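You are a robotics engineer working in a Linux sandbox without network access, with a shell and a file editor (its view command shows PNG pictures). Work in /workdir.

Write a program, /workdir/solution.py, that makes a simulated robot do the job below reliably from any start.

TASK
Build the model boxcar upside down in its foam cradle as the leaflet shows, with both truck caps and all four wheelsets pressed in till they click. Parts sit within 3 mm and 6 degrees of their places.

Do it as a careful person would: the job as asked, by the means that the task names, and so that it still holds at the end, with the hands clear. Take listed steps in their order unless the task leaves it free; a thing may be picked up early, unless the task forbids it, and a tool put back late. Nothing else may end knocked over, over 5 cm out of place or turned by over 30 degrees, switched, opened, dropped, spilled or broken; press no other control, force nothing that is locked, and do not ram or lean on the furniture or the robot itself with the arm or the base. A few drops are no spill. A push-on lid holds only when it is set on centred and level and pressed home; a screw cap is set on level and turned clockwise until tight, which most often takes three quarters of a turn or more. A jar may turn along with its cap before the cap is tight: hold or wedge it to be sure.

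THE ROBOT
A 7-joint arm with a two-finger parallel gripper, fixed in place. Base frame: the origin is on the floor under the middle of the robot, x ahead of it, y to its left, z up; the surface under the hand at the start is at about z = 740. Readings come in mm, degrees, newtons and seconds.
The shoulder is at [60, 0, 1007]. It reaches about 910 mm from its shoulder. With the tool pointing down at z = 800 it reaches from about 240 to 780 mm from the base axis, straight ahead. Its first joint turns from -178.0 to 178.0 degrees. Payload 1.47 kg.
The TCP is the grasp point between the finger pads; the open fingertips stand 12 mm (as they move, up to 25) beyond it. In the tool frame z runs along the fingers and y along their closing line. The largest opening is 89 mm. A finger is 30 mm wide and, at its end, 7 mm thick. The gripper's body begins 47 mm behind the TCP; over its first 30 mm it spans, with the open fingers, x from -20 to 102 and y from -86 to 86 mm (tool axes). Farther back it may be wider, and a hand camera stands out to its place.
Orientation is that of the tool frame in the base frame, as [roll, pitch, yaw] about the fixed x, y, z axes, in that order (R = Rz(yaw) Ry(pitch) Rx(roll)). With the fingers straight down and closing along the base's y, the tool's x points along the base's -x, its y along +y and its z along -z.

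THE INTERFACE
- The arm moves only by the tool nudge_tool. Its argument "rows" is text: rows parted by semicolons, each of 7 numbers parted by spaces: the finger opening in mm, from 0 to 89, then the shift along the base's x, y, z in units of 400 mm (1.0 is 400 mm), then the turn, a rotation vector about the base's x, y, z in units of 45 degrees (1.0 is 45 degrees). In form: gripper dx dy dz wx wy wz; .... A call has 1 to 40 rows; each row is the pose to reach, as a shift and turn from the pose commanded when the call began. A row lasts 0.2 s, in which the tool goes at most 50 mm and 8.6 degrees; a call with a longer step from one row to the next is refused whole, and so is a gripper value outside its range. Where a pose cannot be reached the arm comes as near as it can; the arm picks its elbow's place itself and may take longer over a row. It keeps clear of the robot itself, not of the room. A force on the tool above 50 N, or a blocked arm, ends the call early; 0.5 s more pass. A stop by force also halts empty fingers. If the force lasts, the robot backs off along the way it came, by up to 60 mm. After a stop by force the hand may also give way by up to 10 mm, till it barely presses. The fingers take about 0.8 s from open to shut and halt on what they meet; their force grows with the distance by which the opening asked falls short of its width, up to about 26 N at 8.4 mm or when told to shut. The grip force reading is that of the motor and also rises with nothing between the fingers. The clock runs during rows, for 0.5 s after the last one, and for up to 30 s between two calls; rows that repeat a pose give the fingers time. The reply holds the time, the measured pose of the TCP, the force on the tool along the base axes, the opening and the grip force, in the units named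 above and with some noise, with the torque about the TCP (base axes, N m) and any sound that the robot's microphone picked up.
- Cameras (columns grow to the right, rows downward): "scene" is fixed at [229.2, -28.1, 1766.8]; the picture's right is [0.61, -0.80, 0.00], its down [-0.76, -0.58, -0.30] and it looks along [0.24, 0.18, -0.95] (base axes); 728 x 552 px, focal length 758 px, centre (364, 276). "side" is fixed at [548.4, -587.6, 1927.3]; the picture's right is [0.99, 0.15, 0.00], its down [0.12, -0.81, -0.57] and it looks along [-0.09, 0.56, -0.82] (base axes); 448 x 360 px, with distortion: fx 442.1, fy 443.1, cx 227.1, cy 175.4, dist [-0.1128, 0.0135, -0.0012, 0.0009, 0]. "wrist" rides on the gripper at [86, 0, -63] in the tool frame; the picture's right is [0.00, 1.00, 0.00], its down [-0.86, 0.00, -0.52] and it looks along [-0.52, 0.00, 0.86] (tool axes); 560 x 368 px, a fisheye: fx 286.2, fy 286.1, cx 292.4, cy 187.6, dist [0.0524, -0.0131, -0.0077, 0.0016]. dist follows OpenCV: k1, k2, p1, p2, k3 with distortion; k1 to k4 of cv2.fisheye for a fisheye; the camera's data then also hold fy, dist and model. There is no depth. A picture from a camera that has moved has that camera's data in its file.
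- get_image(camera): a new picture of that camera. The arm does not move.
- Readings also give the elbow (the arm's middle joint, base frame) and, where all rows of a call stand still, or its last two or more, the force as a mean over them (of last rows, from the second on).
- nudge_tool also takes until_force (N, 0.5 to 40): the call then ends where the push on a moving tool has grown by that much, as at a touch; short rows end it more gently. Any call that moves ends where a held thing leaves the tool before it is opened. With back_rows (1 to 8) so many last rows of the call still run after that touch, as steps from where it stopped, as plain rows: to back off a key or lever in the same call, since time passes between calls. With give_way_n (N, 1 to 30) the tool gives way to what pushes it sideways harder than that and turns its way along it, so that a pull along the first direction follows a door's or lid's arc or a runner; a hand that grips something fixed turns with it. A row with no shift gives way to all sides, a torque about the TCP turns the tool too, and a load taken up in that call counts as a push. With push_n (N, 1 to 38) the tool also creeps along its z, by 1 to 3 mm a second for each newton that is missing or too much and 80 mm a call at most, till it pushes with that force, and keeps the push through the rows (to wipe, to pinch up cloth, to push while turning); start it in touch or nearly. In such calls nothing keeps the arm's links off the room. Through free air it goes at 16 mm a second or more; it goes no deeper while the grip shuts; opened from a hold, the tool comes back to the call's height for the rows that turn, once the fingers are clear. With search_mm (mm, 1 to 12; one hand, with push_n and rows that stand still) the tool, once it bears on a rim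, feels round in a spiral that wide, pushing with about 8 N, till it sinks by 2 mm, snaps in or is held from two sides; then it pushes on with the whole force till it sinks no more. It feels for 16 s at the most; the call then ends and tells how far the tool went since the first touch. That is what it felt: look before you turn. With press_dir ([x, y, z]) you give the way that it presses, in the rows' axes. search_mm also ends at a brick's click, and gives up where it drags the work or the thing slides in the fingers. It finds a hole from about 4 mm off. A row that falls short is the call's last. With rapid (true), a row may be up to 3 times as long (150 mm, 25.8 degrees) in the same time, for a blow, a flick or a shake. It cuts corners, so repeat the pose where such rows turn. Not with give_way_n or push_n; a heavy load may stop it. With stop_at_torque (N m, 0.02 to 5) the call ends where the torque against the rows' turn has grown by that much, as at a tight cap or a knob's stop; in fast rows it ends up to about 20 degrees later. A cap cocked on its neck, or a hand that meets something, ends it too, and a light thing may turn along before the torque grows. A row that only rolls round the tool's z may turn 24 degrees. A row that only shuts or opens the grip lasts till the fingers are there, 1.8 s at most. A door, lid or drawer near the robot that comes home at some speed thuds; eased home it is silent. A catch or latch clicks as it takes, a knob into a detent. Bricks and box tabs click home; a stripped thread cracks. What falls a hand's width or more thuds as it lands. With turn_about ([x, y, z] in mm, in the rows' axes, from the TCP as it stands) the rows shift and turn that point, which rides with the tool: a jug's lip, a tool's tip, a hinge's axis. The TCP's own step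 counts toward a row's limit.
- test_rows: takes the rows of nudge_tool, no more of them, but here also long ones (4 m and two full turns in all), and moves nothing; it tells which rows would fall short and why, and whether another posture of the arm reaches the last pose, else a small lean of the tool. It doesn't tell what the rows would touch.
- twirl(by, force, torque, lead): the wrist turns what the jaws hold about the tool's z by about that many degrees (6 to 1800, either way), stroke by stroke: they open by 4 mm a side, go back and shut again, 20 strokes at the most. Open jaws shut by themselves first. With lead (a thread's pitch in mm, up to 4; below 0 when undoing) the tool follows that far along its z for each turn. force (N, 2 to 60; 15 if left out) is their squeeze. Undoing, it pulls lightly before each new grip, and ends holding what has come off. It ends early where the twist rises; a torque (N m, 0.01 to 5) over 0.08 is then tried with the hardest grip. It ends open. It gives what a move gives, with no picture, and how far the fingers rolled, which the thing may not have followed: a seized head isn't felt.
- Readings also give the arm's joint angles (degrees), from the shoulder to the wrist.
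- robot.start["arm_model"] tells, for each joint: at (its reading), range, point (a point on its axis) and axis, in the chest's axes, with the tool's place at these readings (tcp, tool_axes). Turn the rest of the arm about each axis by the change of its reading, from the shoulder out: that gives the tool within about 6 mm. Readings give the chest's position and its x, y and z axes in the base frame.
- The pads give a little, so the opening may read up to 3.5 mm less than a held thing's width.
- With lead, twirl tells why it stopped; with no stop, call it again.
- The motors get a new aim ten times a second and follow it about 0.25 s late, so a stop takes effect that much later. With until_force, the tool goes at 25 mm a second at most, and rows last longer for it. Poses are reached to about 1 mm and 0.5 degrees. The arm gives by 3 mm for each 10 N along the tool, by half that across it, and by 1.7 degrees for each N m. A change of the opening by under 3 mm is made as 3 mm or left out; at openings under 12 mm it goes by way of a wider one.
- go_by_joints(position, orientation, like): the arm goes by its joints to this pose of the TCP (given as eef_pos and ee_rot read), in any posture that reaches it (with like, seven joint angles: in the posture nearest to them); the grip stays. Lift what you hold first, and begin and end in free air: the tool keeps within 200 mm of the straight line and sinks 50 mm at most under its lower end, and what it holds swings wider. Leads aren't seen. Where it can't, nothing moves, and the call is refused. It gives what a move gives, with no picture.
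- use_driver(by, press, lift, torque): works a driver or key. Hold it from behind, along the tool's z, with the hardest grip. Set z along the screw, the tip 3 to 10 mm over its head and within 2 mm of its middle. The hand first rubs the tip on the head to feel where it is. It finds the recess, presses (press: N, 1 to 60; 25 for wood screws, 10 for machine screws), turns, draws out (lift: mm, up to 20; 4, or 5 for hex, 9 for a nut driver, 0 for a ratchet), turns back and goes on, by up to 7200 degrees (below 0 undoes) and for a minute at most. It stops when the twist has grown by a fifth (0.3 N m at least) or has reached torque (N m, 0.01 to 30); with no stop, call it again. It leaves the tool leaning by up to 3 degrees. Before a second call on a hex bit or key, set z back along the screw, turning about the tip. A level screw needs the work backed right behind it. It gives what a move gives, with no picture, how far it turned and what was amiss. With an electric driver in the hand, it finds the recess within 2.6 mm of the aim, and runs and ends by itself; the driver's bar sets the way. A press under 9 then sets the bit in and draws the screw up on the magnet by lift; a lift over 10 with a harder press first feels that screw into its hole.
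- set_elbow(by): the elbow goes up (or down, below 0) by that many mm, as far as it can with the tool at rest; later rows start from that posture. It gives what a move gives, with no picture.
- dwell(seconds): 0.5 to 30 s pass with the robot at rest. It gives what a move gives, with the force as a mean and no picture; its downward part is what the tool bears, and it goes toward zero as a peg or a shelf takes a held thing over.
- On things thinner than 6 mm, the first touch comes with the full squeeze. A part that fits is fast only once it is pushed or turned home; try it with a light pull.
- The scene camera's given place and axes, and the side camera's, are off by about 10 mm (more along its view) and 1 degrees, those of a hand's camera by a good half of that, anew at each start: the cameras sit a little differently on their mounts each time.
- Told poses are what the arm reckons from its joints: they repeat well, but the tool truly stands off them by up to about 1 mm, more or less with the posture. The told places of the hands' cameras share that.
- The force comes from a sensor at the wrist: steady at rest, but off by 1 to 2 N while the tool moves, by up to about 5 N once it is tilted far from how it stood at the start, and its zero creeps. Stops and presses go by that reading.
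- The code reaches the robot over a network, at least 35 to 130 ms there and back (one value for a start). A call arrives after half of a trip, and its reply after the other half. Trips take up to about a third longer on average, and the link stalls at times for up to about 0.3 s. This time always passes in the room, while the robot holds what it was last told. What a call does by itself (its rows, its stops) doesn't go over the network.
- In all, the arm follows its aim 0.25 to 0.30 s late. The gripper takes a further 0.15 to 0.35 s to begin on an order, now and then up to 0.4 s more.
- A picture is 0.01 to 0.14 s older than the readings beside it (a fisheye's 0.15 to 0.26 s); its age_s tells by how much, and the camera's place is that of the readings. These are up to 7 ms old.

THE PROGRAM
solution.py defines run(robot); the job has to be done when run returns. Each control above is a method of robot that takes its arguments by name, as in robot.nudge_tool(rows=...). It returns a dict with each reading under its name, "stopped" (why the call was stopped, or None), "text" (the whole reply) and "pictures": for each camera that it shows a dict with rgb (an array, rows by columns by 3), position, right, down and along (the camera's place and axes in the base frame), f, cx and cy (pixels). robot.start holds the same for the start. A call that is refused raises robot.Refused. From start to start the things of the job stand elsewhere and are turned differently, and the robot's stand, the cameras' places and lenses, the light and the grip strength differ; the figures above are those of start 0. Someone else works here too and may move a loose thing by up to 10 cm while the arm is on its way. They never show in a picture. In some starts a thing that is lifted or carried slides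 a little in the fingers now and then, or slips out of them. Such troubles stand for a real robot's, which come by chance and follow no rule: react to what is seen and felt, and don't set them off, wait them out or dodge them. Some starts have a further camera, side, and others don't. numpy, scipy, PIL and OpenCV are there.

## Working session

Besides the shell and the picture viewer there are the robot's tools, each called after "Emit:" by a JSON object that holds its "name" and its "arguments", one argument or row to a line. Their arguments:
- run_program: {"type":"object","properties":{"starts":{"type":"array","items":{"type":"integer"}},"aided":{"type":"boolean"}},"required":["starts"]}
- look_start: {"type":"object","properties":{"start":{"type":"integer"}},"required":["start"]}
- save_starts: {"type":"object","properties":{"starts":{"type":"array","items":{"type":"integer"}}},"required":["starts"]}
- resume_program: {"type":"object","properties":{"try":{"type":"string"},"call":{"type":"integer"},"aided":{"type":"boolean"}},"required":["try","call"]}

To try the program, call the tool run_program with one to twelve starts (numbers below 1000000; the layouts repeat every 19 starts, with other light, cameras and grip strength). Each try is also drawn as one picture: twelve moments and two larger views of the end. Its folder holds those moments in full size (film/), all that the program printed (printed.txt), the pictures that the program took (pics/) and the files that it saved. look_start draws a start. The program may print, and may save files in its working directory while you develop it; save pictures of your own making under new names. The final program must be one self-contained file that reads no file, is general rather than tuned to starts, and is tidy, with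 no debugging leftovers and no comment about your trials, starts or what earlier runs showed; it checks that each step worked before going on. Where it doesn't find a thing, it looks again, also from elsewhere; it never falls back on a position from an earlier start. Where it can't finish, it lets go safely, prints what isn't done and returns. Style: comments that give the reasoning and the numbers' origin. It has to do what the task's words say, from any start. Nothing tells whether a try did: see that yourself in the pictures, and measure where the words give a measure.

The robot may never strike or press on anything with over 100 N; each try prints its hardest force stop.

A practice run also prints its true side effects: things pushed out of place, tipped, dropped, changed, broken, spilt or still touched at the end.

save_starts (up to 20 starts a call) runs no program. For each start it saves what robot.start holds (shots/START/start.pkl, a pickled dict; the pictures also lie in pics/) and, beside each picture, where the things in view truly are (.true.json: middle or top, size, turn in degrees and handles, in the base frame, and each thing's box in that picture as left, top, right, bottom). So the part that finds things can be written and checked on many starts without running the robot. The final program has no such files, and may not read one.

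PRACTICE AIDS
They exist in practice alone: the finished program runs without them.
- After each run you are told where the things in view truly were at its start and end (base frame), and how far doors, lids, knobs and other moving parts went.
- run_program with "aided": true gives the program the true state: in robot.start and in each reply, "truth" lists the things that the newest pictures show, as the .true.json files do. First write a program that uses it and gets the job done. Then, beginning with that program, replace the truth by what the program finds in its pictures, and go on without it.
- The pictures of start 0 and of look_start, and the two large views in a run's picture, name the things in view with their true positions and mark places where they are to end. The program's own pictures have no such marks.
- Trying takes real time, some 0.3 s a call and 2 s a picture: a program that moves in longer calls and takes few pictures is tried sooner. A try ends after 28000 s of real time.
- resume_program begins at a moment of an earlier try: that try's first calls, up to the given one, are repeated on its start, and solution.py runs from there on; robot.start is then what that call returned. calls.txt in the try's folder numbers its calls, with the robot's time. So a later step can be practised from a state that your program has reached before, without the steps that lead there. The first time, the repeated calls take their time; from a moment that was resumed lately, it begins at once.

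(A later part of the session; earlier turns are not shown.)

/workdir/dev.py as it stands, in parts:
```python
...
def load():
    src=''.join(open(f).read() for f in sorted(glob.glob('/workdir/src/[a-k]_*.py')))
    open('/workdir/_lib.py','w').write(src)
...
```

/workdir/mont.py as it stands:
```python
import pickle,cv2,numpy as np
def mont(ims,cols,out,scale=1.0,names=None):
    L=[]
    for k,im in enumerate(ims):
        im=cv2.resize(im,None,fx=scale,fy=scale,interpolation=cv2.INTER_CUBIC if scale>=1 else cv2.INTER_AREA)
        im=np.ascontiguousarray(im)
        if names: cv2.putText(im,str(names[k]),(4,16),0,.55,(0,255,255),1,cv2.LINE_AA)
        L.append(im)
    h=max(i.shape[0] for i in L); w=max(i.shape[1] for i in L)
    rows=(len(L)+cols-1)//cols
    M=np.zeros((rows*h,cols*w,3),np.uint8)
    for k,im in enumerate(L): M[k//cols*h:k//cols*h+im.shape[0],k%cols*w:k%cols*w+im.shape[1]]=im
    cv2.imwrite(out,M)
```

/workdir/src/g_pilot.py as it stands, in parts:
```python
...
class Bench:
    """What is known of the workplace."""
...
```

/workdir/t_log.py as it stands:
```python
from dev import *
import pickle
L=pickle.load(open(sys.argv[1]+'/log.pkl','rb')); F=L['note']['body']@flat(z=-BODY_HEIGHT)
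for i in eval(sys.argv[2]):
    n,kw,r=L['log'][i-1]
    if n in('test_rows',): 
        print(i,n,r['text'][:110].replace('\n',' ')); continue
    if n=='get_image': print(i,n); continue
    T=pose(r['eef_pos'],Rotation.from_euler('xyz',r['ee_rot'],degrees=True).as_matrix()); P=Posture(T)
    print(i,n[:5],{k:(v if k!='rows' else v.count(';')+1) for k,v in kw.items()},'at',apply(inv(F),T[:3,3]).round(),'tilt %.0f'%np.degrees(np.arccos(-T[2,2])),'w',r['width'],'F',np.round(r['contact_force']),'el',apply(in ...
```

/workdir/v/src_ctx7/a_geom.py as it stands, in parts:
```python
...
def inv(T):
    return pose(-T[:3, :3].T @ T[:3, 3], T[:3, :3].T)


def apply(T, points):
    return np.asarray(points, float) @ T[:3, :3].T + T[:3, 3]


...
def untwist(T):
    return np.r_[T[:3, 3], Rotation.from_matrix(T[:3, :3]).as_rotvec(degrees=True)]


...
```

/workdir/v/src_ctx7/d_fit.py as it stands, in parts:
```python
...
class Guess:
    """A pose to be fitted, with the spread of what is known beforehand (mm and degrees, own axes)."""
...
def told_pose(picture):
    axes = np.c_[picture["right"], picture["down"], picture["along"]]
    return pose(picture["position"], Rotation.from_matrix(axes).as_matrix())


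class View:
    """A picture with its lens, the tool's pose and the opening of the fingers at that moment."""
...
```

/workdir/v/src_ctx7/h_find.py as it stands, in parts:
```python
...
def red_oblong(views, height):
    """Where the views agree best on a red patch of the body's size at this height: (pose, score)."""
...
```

Emit:
{"name": "run_program", "arguments": {
  "starts": [216,217,218,219,220,221,222,223,224,225,226,227]
}}

```text
start 216: the program ran to its end; ended at 867 s after 478 calls; force stops 0; side effects: none; picture: runs/024_start216/film.png
truly, at the start (base frame, mm): steel weight middle [320.0, 397.0, 744.0], turned 142.0 degrees; underframe middle [438.0, 110.0, 746.0], turned 138.0 degrees; knuckle coupler middle [318.0, 226.0, 745.0], turned 26.0 degrees; truck frame middle [643.0, 10.0, 748.0], turned 59.0 degrees; knuckle coupler middle [282.0, 310.0, 745.0], turned -57.0 degrees; truck frame middle [867.0, 38.0, 748.0], turned 157.0 degrees; truck cap middle [231.0, 198.0, 745.0], turned -161.0 degrees; wheelset middle [431.0, 10.0, 750.0], turned 96.0 degrees; wheelset middle [726.0, -44.0, 750.0], turned -101.0 degrees; truck cap middle [393.0, 324.0, 745.0], turned -1.0 degrees; wheelset middle [763.0, -4.0, 750.0], turned 31.0 degrees; wheelset middle [585.0, -150.0, 750.0], turned -136.0 degrees; boxcar body middle [530.0, 163.0, 785.0], turned -45.0 degrees; boxcar leaflet middle [611.0, 263.0, 885.0], turned -44.0 degrees
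truly, at the end (base frame, mm): steel weight middle [532.0, 163.0, 808.0], turned -45.0 degrees; underframe middle [532.0, 163.0, 810.0], turned -45.0 degrees; knuckle coupler middle [601.0, 93.0, 813.0], turned -45.0 degrees; truck frame middle [475.0, 219.0, 819.0], turned 134.0 degrees; knuckle coupler middle [462.0, 233.0, 813.0], turned 135.0 degrees; truck frame middle [588.0, 107.0, 819.0], turned 136.0 degrees; truck cap middle [475.0, 220.0, 822.0], turned -70.0 degrees; wheelset middle [601.0, 94.0, 822.0], turned 135.0 degrees; wheelset middle [575.0, 119.0, 822.0], turned 136.0 degrees; truck cap middle [588.0, 106.0, 822.0], turned 52.0 degrees; wheelset middle [488.0, 207.0, 822.0], turned 134.0 degrees; wheelset middle [463.0, 232.0, 822.0], turned -46.0 degrees; boxcar leaflet middle [611.0, 263.0, 885.0], turned -44.0 degrees; boxcar body middle [531.0, 163.0, 785.0], turned -45.0 degrees; wheelset holder middle [629.0, -92.0, 743.0], turned -45.0 degrees
LOST underframe 75
LOST underframe 99
The boxcar is built.
cpu 157 calls 478 pics 81

start 217: the program ran to its end; ended at 761 s after 394 calls; force stops 0; side effects: none; picture: runs/024_start217/film.png
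truly, at the start (base frame, mm): steel weight middle [297.0, 341.0, 744.0], turned -129.0 degrees; underframe middle [326.0, 132.0, 746.0], turned -34.0 degrees; knuckle coupler middle [186.0, 295.0, 745.0], turned 41.0 degrees; truck frame middle [603.0, 83.0, 748.0], turned -61.0 degrees; knuckle coupler middle [361.0, 346.0, 745.0], turned -132.0 degrees; truck frame middle [757.0, 146.0, 748.0], turned -142.0 degrees; truck cap middle [453.0, 137.0, 745.0], turned 109.0 degrees; wheelset middle [626.0, -151.0, 750.0], turned 58.0 degrees; wheelset middle [498.0, 94.0, 750.0], turned -70.0 degrees; truck cap middle [168.0, 344.0, 745.0], turned -175.0 degrees; wheelset middle [723.0, -12.0, 750.0], turned -89.0 degrees; wheelset middle [675.0, -15.0, 751.0], turned 68.0 degrees; boxcar leaflet middle [526.0, 358.0, 885.0], turned -44.0 degrees; boxcar body middle [460.0, 233.0, 785.0], turned -45.0 degrees
truly, at the end (base frame, mm): steel weight middle [460.0, 234.0, 808.0], turned -45.0 degrees; underframe middle [460.0, 234.0, 810.0], turned 135.0 degrees; knuckle coupler middle [389.0, 304.0, 813.0], turned 137.0 degrees; truck frame middle [404.0, 291.0, 820.0], turned 156.0 degrees; knuckle coupler middle [530.0, 164.0, 813.0], turned -45.0 degrees; truck frame middle [516.0, 178.0, 819.0], turned -45.0 degrees; truck cap middle [516.0, 177.0, 822.0], turned -175.0 degrees; wheelset middle [420.0, 283.0, 821.0], turned 156.0 degrees; wheelset middle [342.0, 353.0, 751.0], turned 140.0 degrees; truck cap middle [403.0, 291.0, 823.0], turned -114.0 degrees; wheelset middle [723.0, -12.0, 750.0], turned -89.0 degrees; wheelset middle [675.0, -15.0, 751.0], turned 68.0 degrees; boxcar leaflet middle [526.0, 358.0, 885.0], turned -44.0 degrees; boxcar body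 middle [460.0, 234.0, 785.0], turned -45.0 degrees; wheelset holder middle [559.0, -21.0, 743.0], turned -45.0 degrees; tall stone pier middle [810.0, -46.0, 790.0], turned -45.0 degrees
Stopped: row 1 steps farther than a row can; nothing moved.
Not done: wheelset at the left end, wheelset at the right end, wheelset at the right end.
cpu 144 calls 393 pics 70

start 218: the program ran to its end; ended at 969 s after 509 calls; force stops 0; side effects: none; picture: runs/024_start218/film.png
truly, at the start (base frame, mm): steel weight middle [215.0, 385.0, 744.0], turned 35.0 degrees; underframe middle [351.0, 184.0, 746.0], turned -46.0 degrees; knuckle coupler middle [295.0, 339.0, 745.0], turned 67.0 degrees; truck frame middle [475.0, 50.0, 748.0], turned 149.0 degrees; knuckle coupler middle [247.0, 497.0, 745.0], turned 60.0 degrees; truck frame middle [709.0, 16.0, 748.0], turned -18.0 degrees; truck cap middle [341.0, 598.0, 745.0], turned 36.0 degrees; wheelset middle [601.0, 153.0, 750.0], turned 27.0 degrees; wheelset middle [768.0, 214.0, 750.0], turned -90.0 degrees; truck cap middle [187.0, 580.0, 745.0], turned -123.0 degrees; wheelset middle [455.0, 170.0, 752.0], turned -163.0 degrees; wheelset middle [559.0, -37.0, 750.0], turned 42.0 degrees; wheelset holder middle [518.0, 119.0, 743.0], turned -45.0 degrees; boxcar body middle [460.0, 304.0, 785.0], turned -45.0 degrees; medium stone pier middle [760.0, -25.0, 782.0], turned -45.0 degrees; stone abutment middle [718.0, -81.0, 770.0], turned -45.0 degrees
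truly, at the end (base frame, mm): steel weight middle [461.0, 305.0, 808.0], turned 135.0 degrees; underframe middle [460.0, 305.0, 810.0], turned 135.0 degrees; knuckle coupler middle [530.0, 235.0, 813.0], turned -45.0 degrees; truck frame middle [404.0, 361.0, 819.0], turned -44.0 degrees; knuckle coupler middle [391.0, 375.0, 813.0], turned 135.0 degrees; truck frame middle [517.0, 248.0, 819.0], turned -43.0 degrees; truck cap middle [404.0, 361.0, 822.0], turned 52.0 degrees; wheelset middle [391.0, 374.0, 822.0], turned 136.0 degrees; wheelset middle [530.0, 236.0, 822.0], turned -43.0 degrees; truck cap middle [517.0, 248.0, 822.0], turned 117.0 degrees; wheelset middle [504.0, 261.0, 822.0], turned 137.0 degrees; wheelset middle [417.0, 349.0, 822.0], turned 136.0 degrees; boxcar leaflet middle [554.0, 398.0, 885.0], turned -44.0 degrees; boxcar body middle [460.0, 305.0, 785.0], turned -45.0 degrees; wheelset holder middle [518.0, 119.0, 743.0], turned -45.0 degrees
The boxcar is built.
cpu 156 calls 509 pics 79

start 219: the program ran to its end; ended at 1881 s after 1007 calls; force stops 0; side effects: bx wheels3 on the floor; picture: runs/024_start219/film.png
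truly, at the start (base frame, mm): steel weight middle [317.0, 541.0, 744.0], turned -171.0 degrees; underframe middle [476.0, 372.0, 746.0], turned -45.0 degrees; knuckle coupler middle [453.0, 552.0, 745.0], turned 127.0 degrees; truck frame middle [658.0, 62.0, 748.0], turned 33.0 degrees; knuckle coupler middle [380.0, 360.0, 745.0], turned -46.0 degrees; truck frame middle [772.0, -23.0, 748.0], turned -164.0 degrees; truck cap middle [367.0, 467.0, 745.0], turned 110.0 degrees; wheelset middle [868.0, 158.0, 750.0], turned 114.0 degrees; wheelset middle [752.0, 249.0, 750.0], turned -85.0 degrees; truck cap middle [438.0, 335.0, 745.0], turned -36.0 degrees; wheelset middle [757.0, 163.0, 750.0], turned 175.0 degrees; wheelset middle [599.0, 230.0, 750.0], turned -160.0 degrees; wheelset holder middle [700.0, 120.0, 743.0], turned -45.0 degrees
truly, at the end (base frame, mm): steel weight middle [601.0, 376.0, 808.0], turned -45.0 degrees; underframe middle [601.0, 376.0, 810.0], turned -45.0 degrees; knuckle coupler middle [671.0, 305.0, 813.0], turned -46.0 degrees; truck frame middle [658.0, 320.0, 819.0], turned -46.0 degrees; knuckle coupler middle [532.0, 445.0, 813.0], turned 135.0 degrees; truck frame middle [545.0, 432.0, 819.0], turned -45.0 degrees; truck cap middle [658.0, 319.0, 822.0], turned 5.0 degrees; wheelset middle [645.0, 333.0, 822.0], turned 135.0 degrees; wheelset middle [532.0, 444.0, 822.0], turned 135.0 degrees; truck cap middle [545.0, 433.0, 823.0], turned 56.0 degrees; wheelset middle [557.0, 419.0, 822.0], turned -45.0 degrees; wheelset middle [-99.0, 815.0, 11.0], turned -135.0 degrees; boxcar body middle [601.0, 376.0, 785.0], turned -45.0 degrees; boxcar leaflet middle [701.0, 475.0, 885.0], turned -45.0 degrees; wheelset holder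 middle [700.0, 120.0, 743.0], turned -45.0 degrees
LOST underframe 76
Stopped: no loose wheelset was found.
Not done: wheelset at the right end.
cpu 548 calls 1007 pics 218

start 220: the program ran to its end; ended at 1194 s after 625 calls; force stops 0; side effects: none; picture: runs/024_start220/film.png
truly, at the start (base frame, mm): steel weight middle [415.0, 292.0, 744.0], turned 129.0 degrees; underframe middle [529.0, 123.0, 746.0], turned 160.0 degrees; knuckle coupler middle [432.0, 521.0, 745.0], turned -2.0 degrees; truck frame middle [729.0, 89.0, 748.0], turned -3.0 degrees; knuckle coupler middle [416.0, 437.0, 745.0], turned -151.0 degrees; truck frame middle [843.0, 101.0, 748.0], turned 72.0 degrees; truck cap middle [346.0, 443.0, 745.0], turned 143.0 degrees; wheelset middle [684.0, -72.0, 751.0], turned -12.0 degrees; wheelset middle [904.0, -3.0, 750.0], turned -46.0 degrees; truck cap middle [282.0, 316.0, 745.0], turned -163.0 degrees; wheelset middle [598.0, -25.0, 750.0], turned -6.0 degrees; wheelset middle [779.0, -145.0, 750.0], turned -39.0 degrees; boxcar body middle [601.0, 233.0, 785.0], turned -45.0 degrees; boxcar leaflet middle [701.0, 334.0, 885.0], turned -45.0 degrees
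truly, at the end (base frame, mm): steel weight middle [602.0, 234.0, 808.0], turned 135.0 degrees; underframe middle [602.0, 234.0, 810.0], turned -45.0 degrees; knuckle coupler middle [672.0, 164.0, 813.0], turned -44.0 degrees; truck frame middle [545.0, 290.0, 819.0], turned 135.0 degrees; knuckle coupler middle [532.0, 304.0, 813.0], turned 135.0 degrees; truck frame middle [658.0, 177.0, 819.0], turned -45.0 degrees; truck cap middle [545.0, 290.0, 822.0], turned -136.0 degrees; wheelset middle [533.0, 303.0, 822.0], turned 135.0 degrees; wheelset middle [671.0, 164.0, 822.0], turned -45.0 degrees; truck cap middle [659.0, 177.0, 822.0], turned 92.0 degrees; wheelset middle [558.0, 278.0, 822.0], turned 135.0 degrees; wheelset middle [645.0, 190.0, 822.0], turned -45.0 degrees; boxcar leaflet middle [701.0, 334.0, 885.0], turned -45.0 degrees; boxcar body middle [602.0, 234.0, 785.0], turned -45.0 degrees; wheelset holder middle [703.0, -14.0, 743.0], turned -42.0 degrees
LOST underframe 74
The boxcar is built.
cpu 236 calls 625 pics 108

start 221: the program ran to its end; ended at 1165 s after 667 calls; force stops 0; side effects: none; picture: runs/024_start221/film.png
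truly, at the start (base frame, mm): steel weight middle [417.0, 11.0, 744.0], turned -123.0 degrees; underframe middle [353.0, -168.0, 746.0], turned -92.0 degrees; knuckle coupler middle [312.0, -2.0, 745.0], turned -37.0 degrees; truck frame middle [456.0, -396.0, 748.0], turned 81.0 degrees; knuckle coupler middle [259.0, -61.0, 745.0], turned -90.0 degrees; truck frame middle [438.0, -497.0, 748.0], turned 27.0 degrees; truck cap middle [540.0, 67.0, 745.0], turned -95.0 degrees; wheelset middle [339.0, -340.0, 750.0], turned 91.0 degrees; wheelset middle [560.0, -524.0, 750.0], turned -45.0 degrees; truck cap middle [345.0, 145.0, 745.0], turned 165.0 degrees; wheelset middle [281.0, -212.0, 750.0], turned -74.0 degrees; wheelset middle [286.0, -595.0, 750.0], turned 102.0 degrees; hinge middle [545.0, 335.0, 1101.0], turned -82.0 degrees; boxcar body middle [440.0, -210.0, 785.0], turned -90.0 degrees
truly, at the end (base frame, mm): steel weight middle [441.0, -211.0, 808.0], turned -90.0 degrees; underframe middle [441.0, -211.0, 810.0], turned 90.0 degrees; knuckle coupler middle [441.0, -112.0, 813.0], turned 90.0 degrees; truck frame middle [441.0, -291.0, 819.0], turned 88.0 degrees; knuckle coupler middle [441.0, -310.0, 813.0], turned -91.0 degrees; truck frame middle [440.0, -131.0, 819.0], turned 90.0 degrees; truck cap middle [440.0, -131.0, 822.0], turned -90.0 degrees; wheelset middle [440.0, -309.0, 822.0], turned 88.0 degrees; wheelset middle [440.0, -113.0, 822.0], turned 90.0 degrees; truck cap middle [441.0, -291.0, 822.0], turned 152.0 degrees; wheelset middle [440.0, -149.0, 822.0], turned 90.0 degrees; wheelset middle [441.0, -273.0, 822.0], turned 88.0 degrees; boxcar leaflet middle [581.0, -210.0, 885.0], turned -90.0 degrees; boxcar body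 middle [441.0, -211.0, 785.0], turned -90.0 degrees; wheelset holder middle [330.0, -460.0, 743.0], turned -90.0 degrees
The boxcar is built.
cpu 224 calls 667 pics 127

start 222: the program ran to its end; ended at 930 s after 502 calls; force stops 0; side effects: none; picture: runs/024_start222/film.png
truly, at the start (base frame, mm): steel weight middle [161.0, 480.0, 744.0], turned 58.0 degrees; underframe middle [301.0, 279.0, 746.0], turned -35.0 degrees; knuckle coupler middle [341.0, 345.0, 745.0], turned 122.0 degrees; truck frame middle [745.0, 206.0, 748.0], turned 105.0 degrees; knuckle coupler middle [82.0, 492.0, 745.0], turned -76.0 degrees; truck frame middle [628.0, 233.0, 748.0], turned 134.0 degrees; truck cap middle [191.0, 389.0, 745.0], turned -39.0 degrees; wheelset middle [455.0, 71.0, 750.0], turned 48.0 degrees; wheelset middle [539.0, 211.0, 750.0], turned -19.0 degrees; truck cap middle [208.0, 703.0, 745.0], turned -19.0 degrees; wheelset middle [596.0, 20.0, 750.0], turned -48.0 degrees; wheelset middle [647.0, 64.0, 750.0], turned -61.0 degrees; wheelset holder middle [488.0, 120.0, 743.0], turned -45.0 degrees; stone abutment middle [647.0, -10.0, 770.0], turned -45.0 degrees; medium stone pier middle [689.0, 46.0, 782.0], turned -45.0 degrees; track signal middle [626.0, -81.0, 781.0], turned -135.0 degrees
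truly, at the end (base frame, mm): steel weight middle [390.0, 376.0, 808.0], turned 135.0 degrees; underframe middle [390.0, 376.0, 810.0], turned 135.0 degrees; knuckle coupler middle [459.0, 306.0, 813.0], turned -46.0 degrees; truck frame middle [446.0, 319.0, 819.0], turned -46.0 degrees; knuckle coupler middle [320.0, 446.0, 813.0], turned 134.0 degrees; truck frame middle [333.0, 432.0, 819.0], turned -47.0 degrees; truck cap middle [333.0, 432.0, 822.0], turned 20.0 degrees; wheelset middle [345.0, 419.0, 822.0], turned 133.0 degrees; wheelset middle [321.0, 445.0, 822.0], turned 133.0 degrees; truck cap middle [446.0, 319.0, 822.0], turned -139.0 degrees; wheelset middle [434.0, 332.0, 822.0], turned 135.0 degrees; wheelset middle [459.0, 306.0, 822.0], turned 134.0 degrees; boxcar leaflet middle [489.0, 475.0, 885.0], turned -45.0 degrees; boxcar body middle [389.0, 376.0, 785.0], turned -45.0 degrees; wheelset holder middle [488.0, 120.0, 743.0], turned -45.0 degrees
The boxcar is built.
cpu 127 calls 502 pics 84

start 223: the program ran to its end; ended at 12 s after 10 calls; force stops 3, the hardest at 69 N; side effects: none; picture: runs/024_start223/film.png
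truly, at the start (base frame, mm): steel weight middle [456.0, 463.0, 744.0], turned 71.0 degrees; underframe middle [459.0, 45.0, 746.0], turned -43.0 degrees; knuckle coupler middle [440.0, 323.0, 745.0], turned 61.0 degrees; truck frame middle [698.0, 67.0, 748.0], turned 100.0 degrees; knuckle coupler middle [256.0, 340.0, 745.0], turned 131.0 degrees; truck frame middle [800.0, 7.0, 748.0], turned -21.0 degrees; truck cap middle [328.0, 302.0, 745.0], turned 56.0 degrees; wheelset middle [541.0, 79.0, 750.0], turned -130.0 degrees; wheelset middle [827.0, -79.0, 750.0], turned -158.0 degrees; truck cap middle [393.0, 475.0, 745.0], turned 121.0 degrees; wheelset middle [419.0, 203.0, 750.0], turned 47.0 degrees; wheelset middle [695.0, -149.0, 750.0], turned 7.0 degrees; hinge middle [254.0, 658.0, 1101.0], turned -37.0 degrees
truly, at the end (base frame, mm): steel weight middle [456.0, 463.0, 744.0], turned 71.0 degrees; underframe middle [459.0, 45.0, 746.0], turned -43.0 degrees; knuckle coupler middle [440.0, 323.0, 745.0], turned 61.0 degrees; truck frame middle [698.0, 67.0, 748.0], turned 100.0 degrees; knuckle coupler middle [256.0, 340.0, 745.0], turned 131.0 degrees; truck frame middle [800.0, 7.0, 748.0], turned -21.0 degrees; truck cap middle [328.0, 302.0, 745.0], turned 56.0 degrees; wheelset middle [541.0, 79.0, 750.0], turned -130.0 degrees; wheelset middle [827.0, -79.0, 750.0], turned -158.0 degrees; truck cap middle [393.0, 475.0, 745.0], turned 121.0 degrees; wheelset middle [419.0, 203.0, 750.0], turned 47.0 degrees; wheelset middle [695.0, -149.0, 750.0], turned 7.0 degrees; hinge middle [254.0, 658.0, 1101.0], turned -37.0 degrees
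Stopped: the arm keeps meeting something that it hasn't seen.
Not done: steel weight, underframe, coupler at the left end, coupler at the right end, truck frame at the left end, truck frame at the right end, truck cap at the left end, truck cap at the right end, wheelset at the left end, wheelset at the left end, wheelset at the right end, wheelset at the right end.
cpu 0 calls 10 pics 0

start 224: the program ran to its end; ended at 992 s after 528 calls; force stops 0; side effects: none; picture: runs/024_start224/film.png
truly, at the start (base frame, mm): steel weight middle [570.0, 407.0, 744.0], turned 17.0 degrees; underframe middle [425.0, 80.0, 746.0], turned -77.0 degrees; knuckle coupler middle [378.0, 410.0, 745.0], turned -1.0 degrees; truck frame middle [651.0, -243.0, 748.0], turned -1.0 degrees; knuckle coupler middle [385.0, 334.0, 745.0], turned 139.0 degrees; truck frame middle [601.0, -154.0, 748.0], turned 155.0 degrees; truck cap middle [458.0, 444.0, 745.0], turned 33.0 degrees; wheelset middle [506.0, -227.0, 750.0], turned 88.0 degrees; wheelset middle [378.0, -111.0, 750.0], turned -163.0 degrees; truck cap middle [400.0, 268.0, 745.0], turned 133.0 degrees; wheelset middle [512.0, -137.0, 750.0], turned 66.0 degrees; wheelset middle [392.0, -241.0, 750.0], turned -147.0 degrees; wheelset holder middle [430.0, -160.0, 743.0], turned -90.0 degrees; medium stone pier middle [520.0, -355.0, 782.0], turned -90.0 degrees; stone abutment middle [450.0, -365.0, 770.0], turned -90.0 degrees; track signal middle [385.0, -400.0, 781.0], turned 180.0 degrees
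truly, at the end (base frame, mm): steel weight middle [541.0, 90.0, 808.0], turned 90.0 degrees; underframe middle [541.0, 89.0, 810.0], turned 90.0 degrees; knuckle coupler middle [541.0, -9.0, 813.0], turned -90.0 degrees; truck frame middle [540.0, 169.0, 819.0], turned -90.0 degrees; knuckle coupler middle [541.0, 188.0, 813.0], turned 88.0 degrees; truck frame middle [541.0, 10.0, 819.0], turned 90.0 degrees; truck cap middle [541.0, 9.0, 822.0], turned 30.0 degrees; wheelset middle [540.0, 187.0, 822.0], turned -90.0 degrees; wheelset middle [540.0, 151.0, 822.0], turned -90.0 degrees; truck cap middle [541.0, 169.0, 822.0], turned -122.0 degrees; wheelset middle [541.0, -8.0, 822.0], turned -90.0 degrees; wheelset middle [541.0, 28.0, 822.0], turned 90.0 degrees; boxcar leaflet middle [668.0, 120.0, 885.0], turned -90.0 degrees; boxcar body middle [541.0, 89.0, 785.0], turned -90.0 degrees; wheelset holder middle [430.0, -160.0, 743.0], turned -90.0 degrees
The boxcar is built.
cpu 131 calls 528 pics 89

start 225: the program ran to its end; ended at 928 s after 469 calls; force stops 0; side effects: none; picture: runs/024_start225/film.png
truly, at the start (base frame, mm): steel weight middle [388.0, 266.0, 744.0], turned -167.0 degrees; underframe middle [480.0, 103.0, 746.0], turned -39.0 degrees; knuckle coupler middle [323.0, 402.0, 745.0], turned 80.0 degrees; truck frame middle [728.0, 29.0, 748.0], turned -66.0 degrees; knuckle coupler middle [358.0, 520.0, 745.0], turned 86.0 degrees; truck frame middle [860.0, 71.0, 748.0], turned -90.0 degrees; truck cap middle [217.0, 336.0, 745.0], turned 172.0 degrees; wheelset middle [619.0, -77.0, 750.0], turned -135.0 degrees; wheelset middle [717.0, -200.0, 750.0], turned -20.0 degrees; truck cap middle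 [449.0, 220.0, 745.0], turned 151.0 degrees; wheelset middle [790.0, -90.0, 750.0], turned 139.0 degrees; wheelset middle [764.0, -156.0, 750.0], turned -97.0 degrees; boxcar body middle [566.0, 198.0, 785.0], turned -45.0 degrees; boxcar leaflet middle [670.0, 277.0, 885.0], turned -46.0 degrees; wheelset holder middle [665.0, -56.0, 743.0], turned -45.0 degrees
truly, at the end (base frame, mm): steel weight middle [567.0, 199.0, 808.0], turned -45.0 degrees; underframe middle [567.0, 199.0, 810.0], turned 135.0 degrees; knuckle coupler middle [497.0, 268.0, 813.0], turned 134.0 degrees; truck frame middle [510.0, 255.0, 819.0], turned 135.0 degrees; knuckle coupler middle [636.0, 129.0, 813.0], turned -45.0 degrees; truck frame middle [623.0, 142.0, 819.0], turned 135.0 degrees; truck cap middle [510.0, 255.0, 822.0], turned -98.0 degrees; wheelset middle [523.0, 242.0, 822.0], turned -45.0 degrees; wheelset middle [497.0, 267.0, 822.0], turned 135.0 degrees; truck cap middle [623.0, 142.0, 822.0], turned 74.0 degrees; wheelset middle [610.0, 155.0, 822.0], turned 135.0 degrees; wheelset middle [636.0, 129.0, 822.0], turned 135.0 degrees; boxcar leaflet middle [670.0, 277.0, 885.0], turned -46.0 degrees; boxcar body middle [567.0, 198.0, 785.0], turned -45.0 degrees; wheelset holder middle [665.0, -56.0, 743.0], turned -45.0 degrees
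LOST wheelset 408
The boxcar is built.
cpu 149 calls 469 pics 74

start 226: the program ran to its end; ended at 862 s after 481 calls; force stops 0; side effects: none; picture: runs/024_start226/film.png
truly, at the start (base frame, mm): steel weight middle [311.0, 474.0, 744.0], turned 59.0 degrees; underframe middle [379.0, 181.0, 746.0], turned 133.0 degrees; knuckle coupler middle [266.0, 293.0, 745.0], turned 86.0 degrees; truck frame middle [739.0, 95.0, 748.0], turned -27.0 degrees; knuckle coupler middle [416.0, 39.0, 745.0], turned 143.0 degrees; truck frame middle [657.0, 39.0, 748.0], turned -43.0 degrees; truck cap middle [179.0, 300.0, 745.0], turned -83.0 degrees; wheelset middle [686.0, -160.0, 750.0], turned -2.0 degrees; wheelset middle [603.0, -148.0, 750.0], turned -87.0 degrees; truck cap middle [331.0, 138.0, 745.0], turned 15.0 degrees; wheelset middle [831.0, 43.0, 750.0], turned -100.0 degrees; wheelset middle [799.0, -42.0, 750.0], turned -165.0 degrees; boxcar body middle [495.0, 198.0, 785.0], turned -45.0 degrees; boxcar leaflet middle [578.0, 306.0, 885.0], turned -45.0 degrees; wheelset holder middle [594.0, -56.0, 743.0], turned -45.0 degrees
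truly, at the end (base frame, mm): steel weight middle [496.0, 198.0, 808.0], turned 135.0 degrees; underframe middle [496.0, 199.0, 810.0], turned -45.0 degrees; knuckle coupler middle [566.0, 129.0, 813.0], turned -44.0 degrees; truck frame middle [552.0, 142.0, 819.0], turned -45.0 degrees; knuckle coupler middle [426.0, 269.0, 813.0], turned 135.0 degrees; truck frame middle [439.0, 255.0, 819.0], turned 135.0 degrees; truck cap middle [552.0, 142.0, 822.0], turned 169.0 degrees; wheelset middle [427.0, 268.0, 822.0], turned 135.0 degrees; wheelset middle [452.0, 243.0, 822.0], turned 135.0 degrees; truck cap middle [439.0, 255.0, 822.0], turned 126.0 degrees; wheelset middle [539.0, 155.0, 822.0], turned -45.0 degrees; wheelset middle [565.0, 130.0, 822.0], turned 135.0 degrees; boxcar leaflet middle [578.0, 306.0, 885.0], turned -45.0 degrees; boxcar body middle [496.0, 199.0, 785.0], turned -45.0 degrees; wheelset holder middle [594.0, -56.0, 743.0], turned -45.0 degrees
The boxcar is built.
cpu 132 calls 481 pics 79

start 227: the program ran to its end; ended at 841 s after 465 calls; force stops 0; side effects: none; picture: runs/024_start227/film.png
truly, at the start (base frame, mm): steel weight middle [271.0, 543.0, 744.0], turned 51.0 degrees; underframe middle [353.0, 301.0, 746.0], turned 129.0 degrees; knuckle coupler middle [346.0, 461.0, 745.0], turned -19.0 degrees; truck frame middle [652.0, 144.0, 748.0], turned 113.0 degrees; knuckle coupler middle [330.0, 412.0, 745.0], turned -51.0 degrees; truck frame middle [806.0, 112.0, 748.0], turned 177.0 degrees; truck cap middle [269.0, 421.0, 745.0], turned 79.0 degrees; wheelset middle [719.0, 188.0, 750.0], turned -8.0 degrees; wheelset middle [540.0, 181.0, 751.0], turned 103.0 degrees; truck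 cap middle [395.0, 499.0, 745.0], turned 63.0 degrees; wheelset middle [596.0, 217.0, 750.0], turned 176.0 degrees; wheelset middle [473.0, 169.0, 750.0], turned -151.0 degrees; coach bolt middle [-6.0, 720.0, 1109.0], turned -18.0 degrees; hinge middle [183.0, 799.0, 1101.0], turned -37.0 degrees
truly, at the end (base frame, mm): steel weight middle [496.0, 340.0, 808.0], turned 135.0 degrees; underframe middle [496.0, 341.0, 810.0], turned 135.0 degrees; knuckle coupler middle [426.0, 410.0, 813.0], turned 134.0 degrees; truck frame middle [439.0, 396.0, 819.0], turned -46.0 degrees; knuckle coupler middle [566.0, 271.0, 813.0], turned -44.0 degrees; truck frame middle [552.0, 284.0, 819.0], turned 135.0 degrees; truck cap middle [439.0, 397.0, 822.0], turned 151.0 degrees; wheelset middle [539.0, 296.0, 822.0], turned -45.0 degrees; wheelset middle [426.0, 409.0, 822.0], turned -46.0 degrees; truck cap middle [552.0, 284.0, 822.0], turned 179.0 degrees; wheelset middle [565.0, 271.0, 822.0], turned 135.0 degrees; wheelset middle [451.0, 383.0, 822.0], turned -46.0 degrees; boxcar leaflet middle [589.0, 438.0, 885.0], turned -45.0 degrees; boxcar body middle [496.0, 340.0, 785.0], turned -45.0 degrees; wheelset holder middle [594.0, 85.0, 743.0], turned -45.0 degrees
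The boxcar is built.
cpu 133 calls 465 pics 80
```

```bash
cd /workdir; tail -22 runs/024_start217/dev.txt | cut -c1-170; python t_log.py runs/024_start217 "range(372,394)" | cut -c1-250
```

```text
321 check truck cap at the right end slack [ 1.28  0.83  0.2  -0.06] body 0.93 truck [(0.2, 0.83)] [-0.05 -0.05  1.01 -0.07  0.23 -0.  ] 0.96
328 press truck cap at the right end 1.8 11.0 ['snap'] 0.6
333 approach wheelset w37.4 turn 0 tilt 0 slide 0 skew 0 moved [-0.57  0.2   1.39  0.91 -0.04 -1.05] agree 0.86 True
336 down False -0.26
337 shut 37.2 37.4
342 measure slack [ 1.38 -0.48  0.04 -0.01] body 0.95 truck [(0.3, 0.86)] hand [-0.39  0.64 -0.18 -0.13  0.    0.03] 0.8
342 off [-0.89  0.65 20.28  0.22 -0.08 -0.4 ]
345 measure slack [ 1.36 -0.36  0.2  -0.04] body 0.93 truck [(0.2, 0.87)] hand [-0.66  0.53 -0.32 -0.29  0.   -0.15] 0.75
345 off [-0.5   0.27  9.6   0.02  0.19  0.01]
346 sunk wheelset at the left end -0.6
352 check wheelset at the left end slack [ 1.54 -0.45  0.03  0.02] body 0.93 truck [(-0.1, 0.72)] [-0.45  0.33 -0.42  0.76  0.    0.03] 0.75
362 press wheelset at the left end -1.7 15.5 ['snap'] -3.7
368 approach wheelset w37.4 turn 180 tilt -12 slide 5 skew 0 moved [ 2.43  1.64  0.38 -2.46  0.02 -0.79] agree 0.76 True
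371 down False -0.72
372 shut 38.0 37.4
378 measure slack [ 1.47 -0.64 -0.01  0.02] body 0.94 truck [(-0.1, 0.49)] hand [ 2.32 -0.66 -0.04 -0.18  0.    0.23] 0.83
378 off [ 1.4   0.95 20.41 -0.1  -0.16  0.09]
381 measure slack [ 1.71 -0.7   0.01 -0.  ] body 0.93 truck [(5.3, 0.59)] hand [ 2.17 -0.66  0.08 -0.05  0.    0.16] 0.82
381 off [-0.68 -2.18  9.62  0.04 -0.13 -5.3 ]
384 measure slack [ 1.49 -0.73  0.06 -0.02] body 0.95 truck [(-4.5, 0.54)] hand [ 2.18 -0.73  0.13  0.09  0.    0.1 ] 0.83
384 off [-0.05  4.17  9.87  0.01  0.53  9.53]
387 set down [-190.59    0.04   36.49] lean 12 -> 0 True -1.0 38.0
372 nudge {'rows': 3} at [134. -75.  36.] tilt 12 w 38.0 F [ 1. -0.  2.] el [ -39. -339.  533.] J [10, 16, -3, 132, 23, 35, 59]  
373 nudge {'rows': 5} at [133. -75.  65.] tilt 12 w 38.0 F [ 1. -0.  0.] el [ -51. -355.  542.] J [11, 12, -4, 131, 20, 39, 62]  
374 test_rows every row is in reach
375 nudge {'rows': 36} at [-103.  -86.  130.] tilt 0 w 38.0 F [ 1. -0.  0.] el [-132. -458.  564.] J [30, -13, 12, 147, 4, 45, -95]  
376 nudge {'rows': 9} at [-103.   -0.  130.] tilt 0 w 38.0 F [ 1. -0.  0.] el [-112. -379.  557.] J [30, 3, 13, 130, -1, 46, -91]  
377 nudge {'rows': 2} at [-103.   -0.  130.] tilt 0 w 38.0 F [ 1. -0.  0.] el [-112. -379.  557.] J [30, 3, 13, 130, -1, 46, -91]  
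378 get_image
379 nudge {'rows': 4} at [-104.    1.  119.] tilt 0 w 38.0 F [1. 0. 0.] el [-111. -372.  555.] J [30, 5, 14, 131, -2, 45, -90]  
380 nudge {'rows': 2} at [-104.    1.  120.] tilt 0 w 38.0 F [1. 0. 0.] el [-111. -372.  555.] J [30, 5, 14, 131, -1, 45, -90]  
381 get_image
382 nudge {'rows': 4} at [-104.   -1.  119.] tilt 1 w 38.0 F [ 1. -0.  0.] el [-111. -373.  555.] J [30, 4, 14, 131, -2, 45, -95]  
383 nudge {'rows': 2} at [-104.   -1.  120.] tilt 1 w 38.0 F [ 1. -0.  0.] el [-111. -373.  555.] J [30, 4, 14, 131, -2, 45, -95]  
384 get_image
385 test_rows every row is in reach
386 nudge {'rows': 25} at [-190.   -0.   46.] tilt 12 w 38.0 F [1. 0. 0.] el [-117. -312.  533.] J [36, 17, 22, 130, -29, 40, -59]  
387 nudge {'rows': 16, 'until_force': 2.0} at [-190.   -0.   35.] tilt 12 w 38.0 F [ 1. -0.  0.] el [-117. -305.  529.] J [37, 19, 21, 129, -31, 39, -58] stopped in row 13: the force on the tool changed by as much as was asked; the commanded po 
388 nudge {'rows': 3} at [-190.   -0.   35.] tilt 12 w 49.6 F [1. 0. 0.] el [-117. -305.  529.] J [37, 19, 21, 129, -31, 39, -58]  
389 nudge {'rows': 6} at [-200.   -1.   80.] tilt 12 w 49.6 F [1. 0. 0.] el [-121. -333.  542.] J [36, 13, 24, 128, -25, 45, -62]  
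390 test_rows every row is in reach
391 nudge {'rows': 12} at [ 64.   8. 241.] tilt 20 w 49.6 F [ 1. -0.  0.] el [ -55. -354.  543.] J [6, 12, 10, 100, 15, 80, -128]  
392 nudge {'rows': 3} at [ 64.   8. 241.] tilt 20 w 88.8 F [ 1. -0.  1.] el [ -55. -354.  543.] J [6, 12, 10, 100, 15, 80, -128]  
393 get_image
```

```bash
cd /workdir && python - <<'E'
from dev import *
import pickle
L=pickle.load(open('runs/024_start223/log.pkl','rb')); s=L['start']
print(s['eef_pos'],s['joint angles'],s['elbow'],list(s['pictures']))
views=[View(p,told_pose(p),Guess(np.eye(4),np.ones(6))) for p in s['pictures'].values()]
T,sc=red_oblong(views,804); print(untwist(T),sc); b=Bench(T)
print('start in bench',apply(inv(b.frame),s['eef_pos']))
for n,kw,r in L['log']:
    print(n,{k:(v if k!='rows' else v.count(';')+1) for k,v in kw.items()},r.get('eef_pos'),r.get('ee_rot'),apply(inv(b.frame),r['eef_pos']).round() if 'eef_pos' in r else '',r.get('joint angles'),r.get('elbow'),(r.get('stopped') or r['text'])[:130],r.get('contact_force'))
E
```

```text
[221.9, 398.1, 1116.1] [124.5, -14.2, -48.7, 101.7, -10.6, 87.8, -103.0] [114.0, -9.1, 1300.1] ['scene', 'wrist', 'side']
[552. 208. 804.   0.   0. -40.] 1.5432923
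start in bench [-375.07  -66.56  376.1 ]
nudge_tool {'rows': 9} [246.7, 388.2, 1120.1] [-177.9, 4.5, 178.6] [-350.  -58.  380.] [120.7, -12.7, -46.4, 100.5, -14.0, 89.3, -103.2] [108.2, -5.8, 1301.0] stopped in row 5: the force on the tool passed its limit at 69 N (the readings are from after the stop); the commanded pose is now [-0.5, 2.1, 0.7]
nudge_tool {'rows': 2} [218.8, 399.5, 1115.3] [179.1, -1.4, -178.2] [-378.  -67.  375.] [121.5, -13.9, -46.6, 102.2, -8.5, 87.0, -105.6] [111.0, -9.8, 1300.0] time_s: 3.1
eef_pos: [218.8, 399.5, 1115.3]
ee_rot: [179.1, -1.4, -178.2]
contact_force: [0.5, -0.1, -0.5]
wrist_torque: [0.02, 0. [0.5, -0.1, -0.5]
set_elbow {'by': 100} [218.4, 399.1, 1115.5] [179.1, -1.4, -178.3] [-378.  -68.  376.] [121.5, -14.0, -46.5, 102.3, -8.6, 87.0, -105.5] [111.1, -10.9, 1299.9] time_s: 4.1
eef_pos: [218.4, 399.1, 1115.5]
ee_rot: [179.1, -1.4, -178.3]
contact_force: [0.1, 0.1, -0.1]
wrist_torque: [-0.02, 0. [0.1, 0.1, -0.1]
test_rows {'rows': 38} None None  None None every row is in reach None
nudge_tool {'rows': 36} [235.0, 377.9, 1117.8] [-175.8, 2.4, 177.4] [-352.  -74.  378.] [120.4, -13.1, -45.9, 100.6, -12.5, 92.1, -101.8] [108.0, -8.1, 1301.0] stopped in row 6: the force on the tool passed its limit at 62 N (the readings are from after the stop); the commanded pose is now [0.8, 1.6, -0.9]
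nudge_tool {'rows': 3} [219.8, 400.0, 1116.5] [177.4, -2.7, -177.3] [-378.  -66.  376.] [121.5, -15.2, -47.1, 102.9, -7.8, 85.9, -106.9] [115.0, -15.9, 1299.0] time_s: 7.2
eef_pos: [219.8, 400.0, 1116.5]
ee_rot: [177.4, -2.7, -177.3]
contact_force: [3.0, 1.4, -0.5]
wrist_torque: [-0.13, 0. [3.0, 1.4, -0.5]
set_elbow {'by': 100} [219.7, 399.7, 1116.7] [177.5, -2.7, -177.4] [-378.  -67.  377.] [94.8, -10.8, -25.2, 103.0, -1.1, 85.4, -112.5] [83.0, -6.0, 1303.9] time_s: 8.6
eef_pos: [219.7, 399.7, 1116.7]
ee_rot: [177.5, -2.7, -177.4]
contact_force: [3.2, 1.4, -0.1]
wrist_torque: [-0.11, 0. [3.2, 1.4, -0.1]
test_rows {'rows': 27} None None  None None every row is in reach None
nudge_tool {'rows': 28} [240.7, 366.4, 1104.0] [-179.7, 3.2, 160.6] [-340.  -79.  364.] [89.7, -14.2, -20.5, 108.3, -8.2, 85.4, -90.2] [78.0, -25.0, 1303.0] stopped in row 8: the force on the tool passed its limit at 58 N (the readings are from after the stop); the commanded pose is now [0.2, 1.0, -1.1]
nudge_tool {'rows': 4} [248.0, 380.6, 1105.3] [-178.3, 0.1, 173.1] [-344.  -63.  365.] [90.5, -9.8, -23.6, 103.4, -4.5, 87.1, -105.6] [80.9, -2.2, 1304.1] time_s: 12.3
eef_pos: [248.0, 380.6, 1105.3]
ee_rot: [-178.3, 0.1, 173.1]
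contact_force: [8.5, 19.1, -9.8]
wrist_torque: [-1.42, - [8.5, 19.1, -9.8]
```

View /workdir/runs/024_start223/film.png

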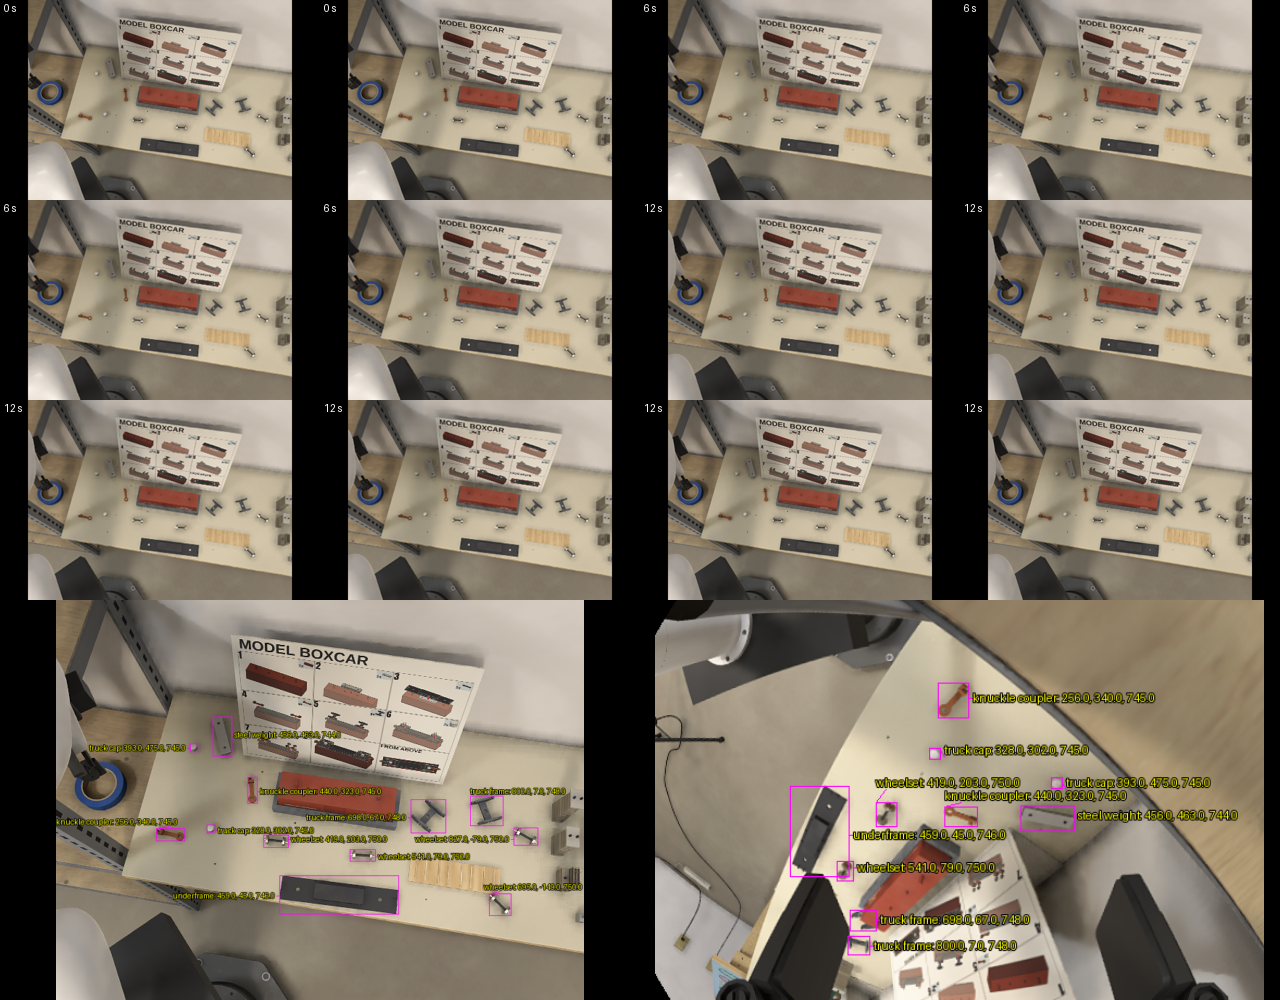

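```bash
cd /workdir && python - <<'E'
from dev import *
import pickle
L=pickle.load(open('runs/024_start223/log.pkl','rb')); s=L['start']
ims=[cv2.resize(s['pictures'][k]['rgb'][...,::-1],None,fx=f,fy=f,interpolation=cv2.INTER_CUBIC) for k,f in (('scene',1),('side',1.6),('wrist',1.3))]
H=max(i.shape[0] for i in ims[:2]); out=np.zeros((H+ims[2].shape[0],ims[0].shape[1]+ims[1].shape[1],3),'uint8')
out[:ims[0].shape[0],:ims[0].shape[1]]=ims[0]; out[:ims[1].shape[0],ims[0].shape[1]:]=ims[1]; out[H:,:ims[2].shape[1]]=ims[2]
cv2.imwrite('v/a.png',out)
for n,kw,r in L['log']:
    if 'eef_pos' in r: print(r['wrist_torque'],r['contact_force'],r['stopped'])
E
ls runs/024_start223 runs/024_start223/film
```

```text
[-0.15, -0.06, -0.14] [-0.5, 2.1, 0.7] stopped in row 5: the force on the tool passed its limit at 69 N (the readings are from after the stop); the commanded pose is now the measured one
[0.02, 0.06, -0.01] [0.5, -0.1, -0.5] None
[-0.02, 0.02, 0.0] [0.1, 0.1, -0.1] None
[-0.2, 0.14, 0.01] [0.8, 1.6, -0.9] stopped in row 6: the force on the tool passed its limit at 62 N (the readings are from after the stop); the commanded pose is now the measured one
[-0.13, 0.25, -0.07] [3.0, 1.4, -0.5] None
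[-0.11, 0.25, -0.08] [3.2, 1.4, -0.1] None
[-0.14, 0.02, -0.02] [0.2, 1.0, -1.1] stopped in row 8: the force on the tool passed its limit at 58 N (the readings are from after the stop); the commanded pose is now the measured one
[-1.42, -0.21, -1.6] [8.5, 19.1, -9.8] None
runs/024_start223:
calls.txt
dev.txt
film
film.png
log.pkl
pics
printed.txt
solution.py

runs/024_start223/film:
00_0s.png
01_0s.png
02_6s.png
03_6s.png
04_6s.png
05_6s.png
06_12s.png
07_12s.png
08_12s.png
09_12s.png
10_12s.png
11_12s.png
```

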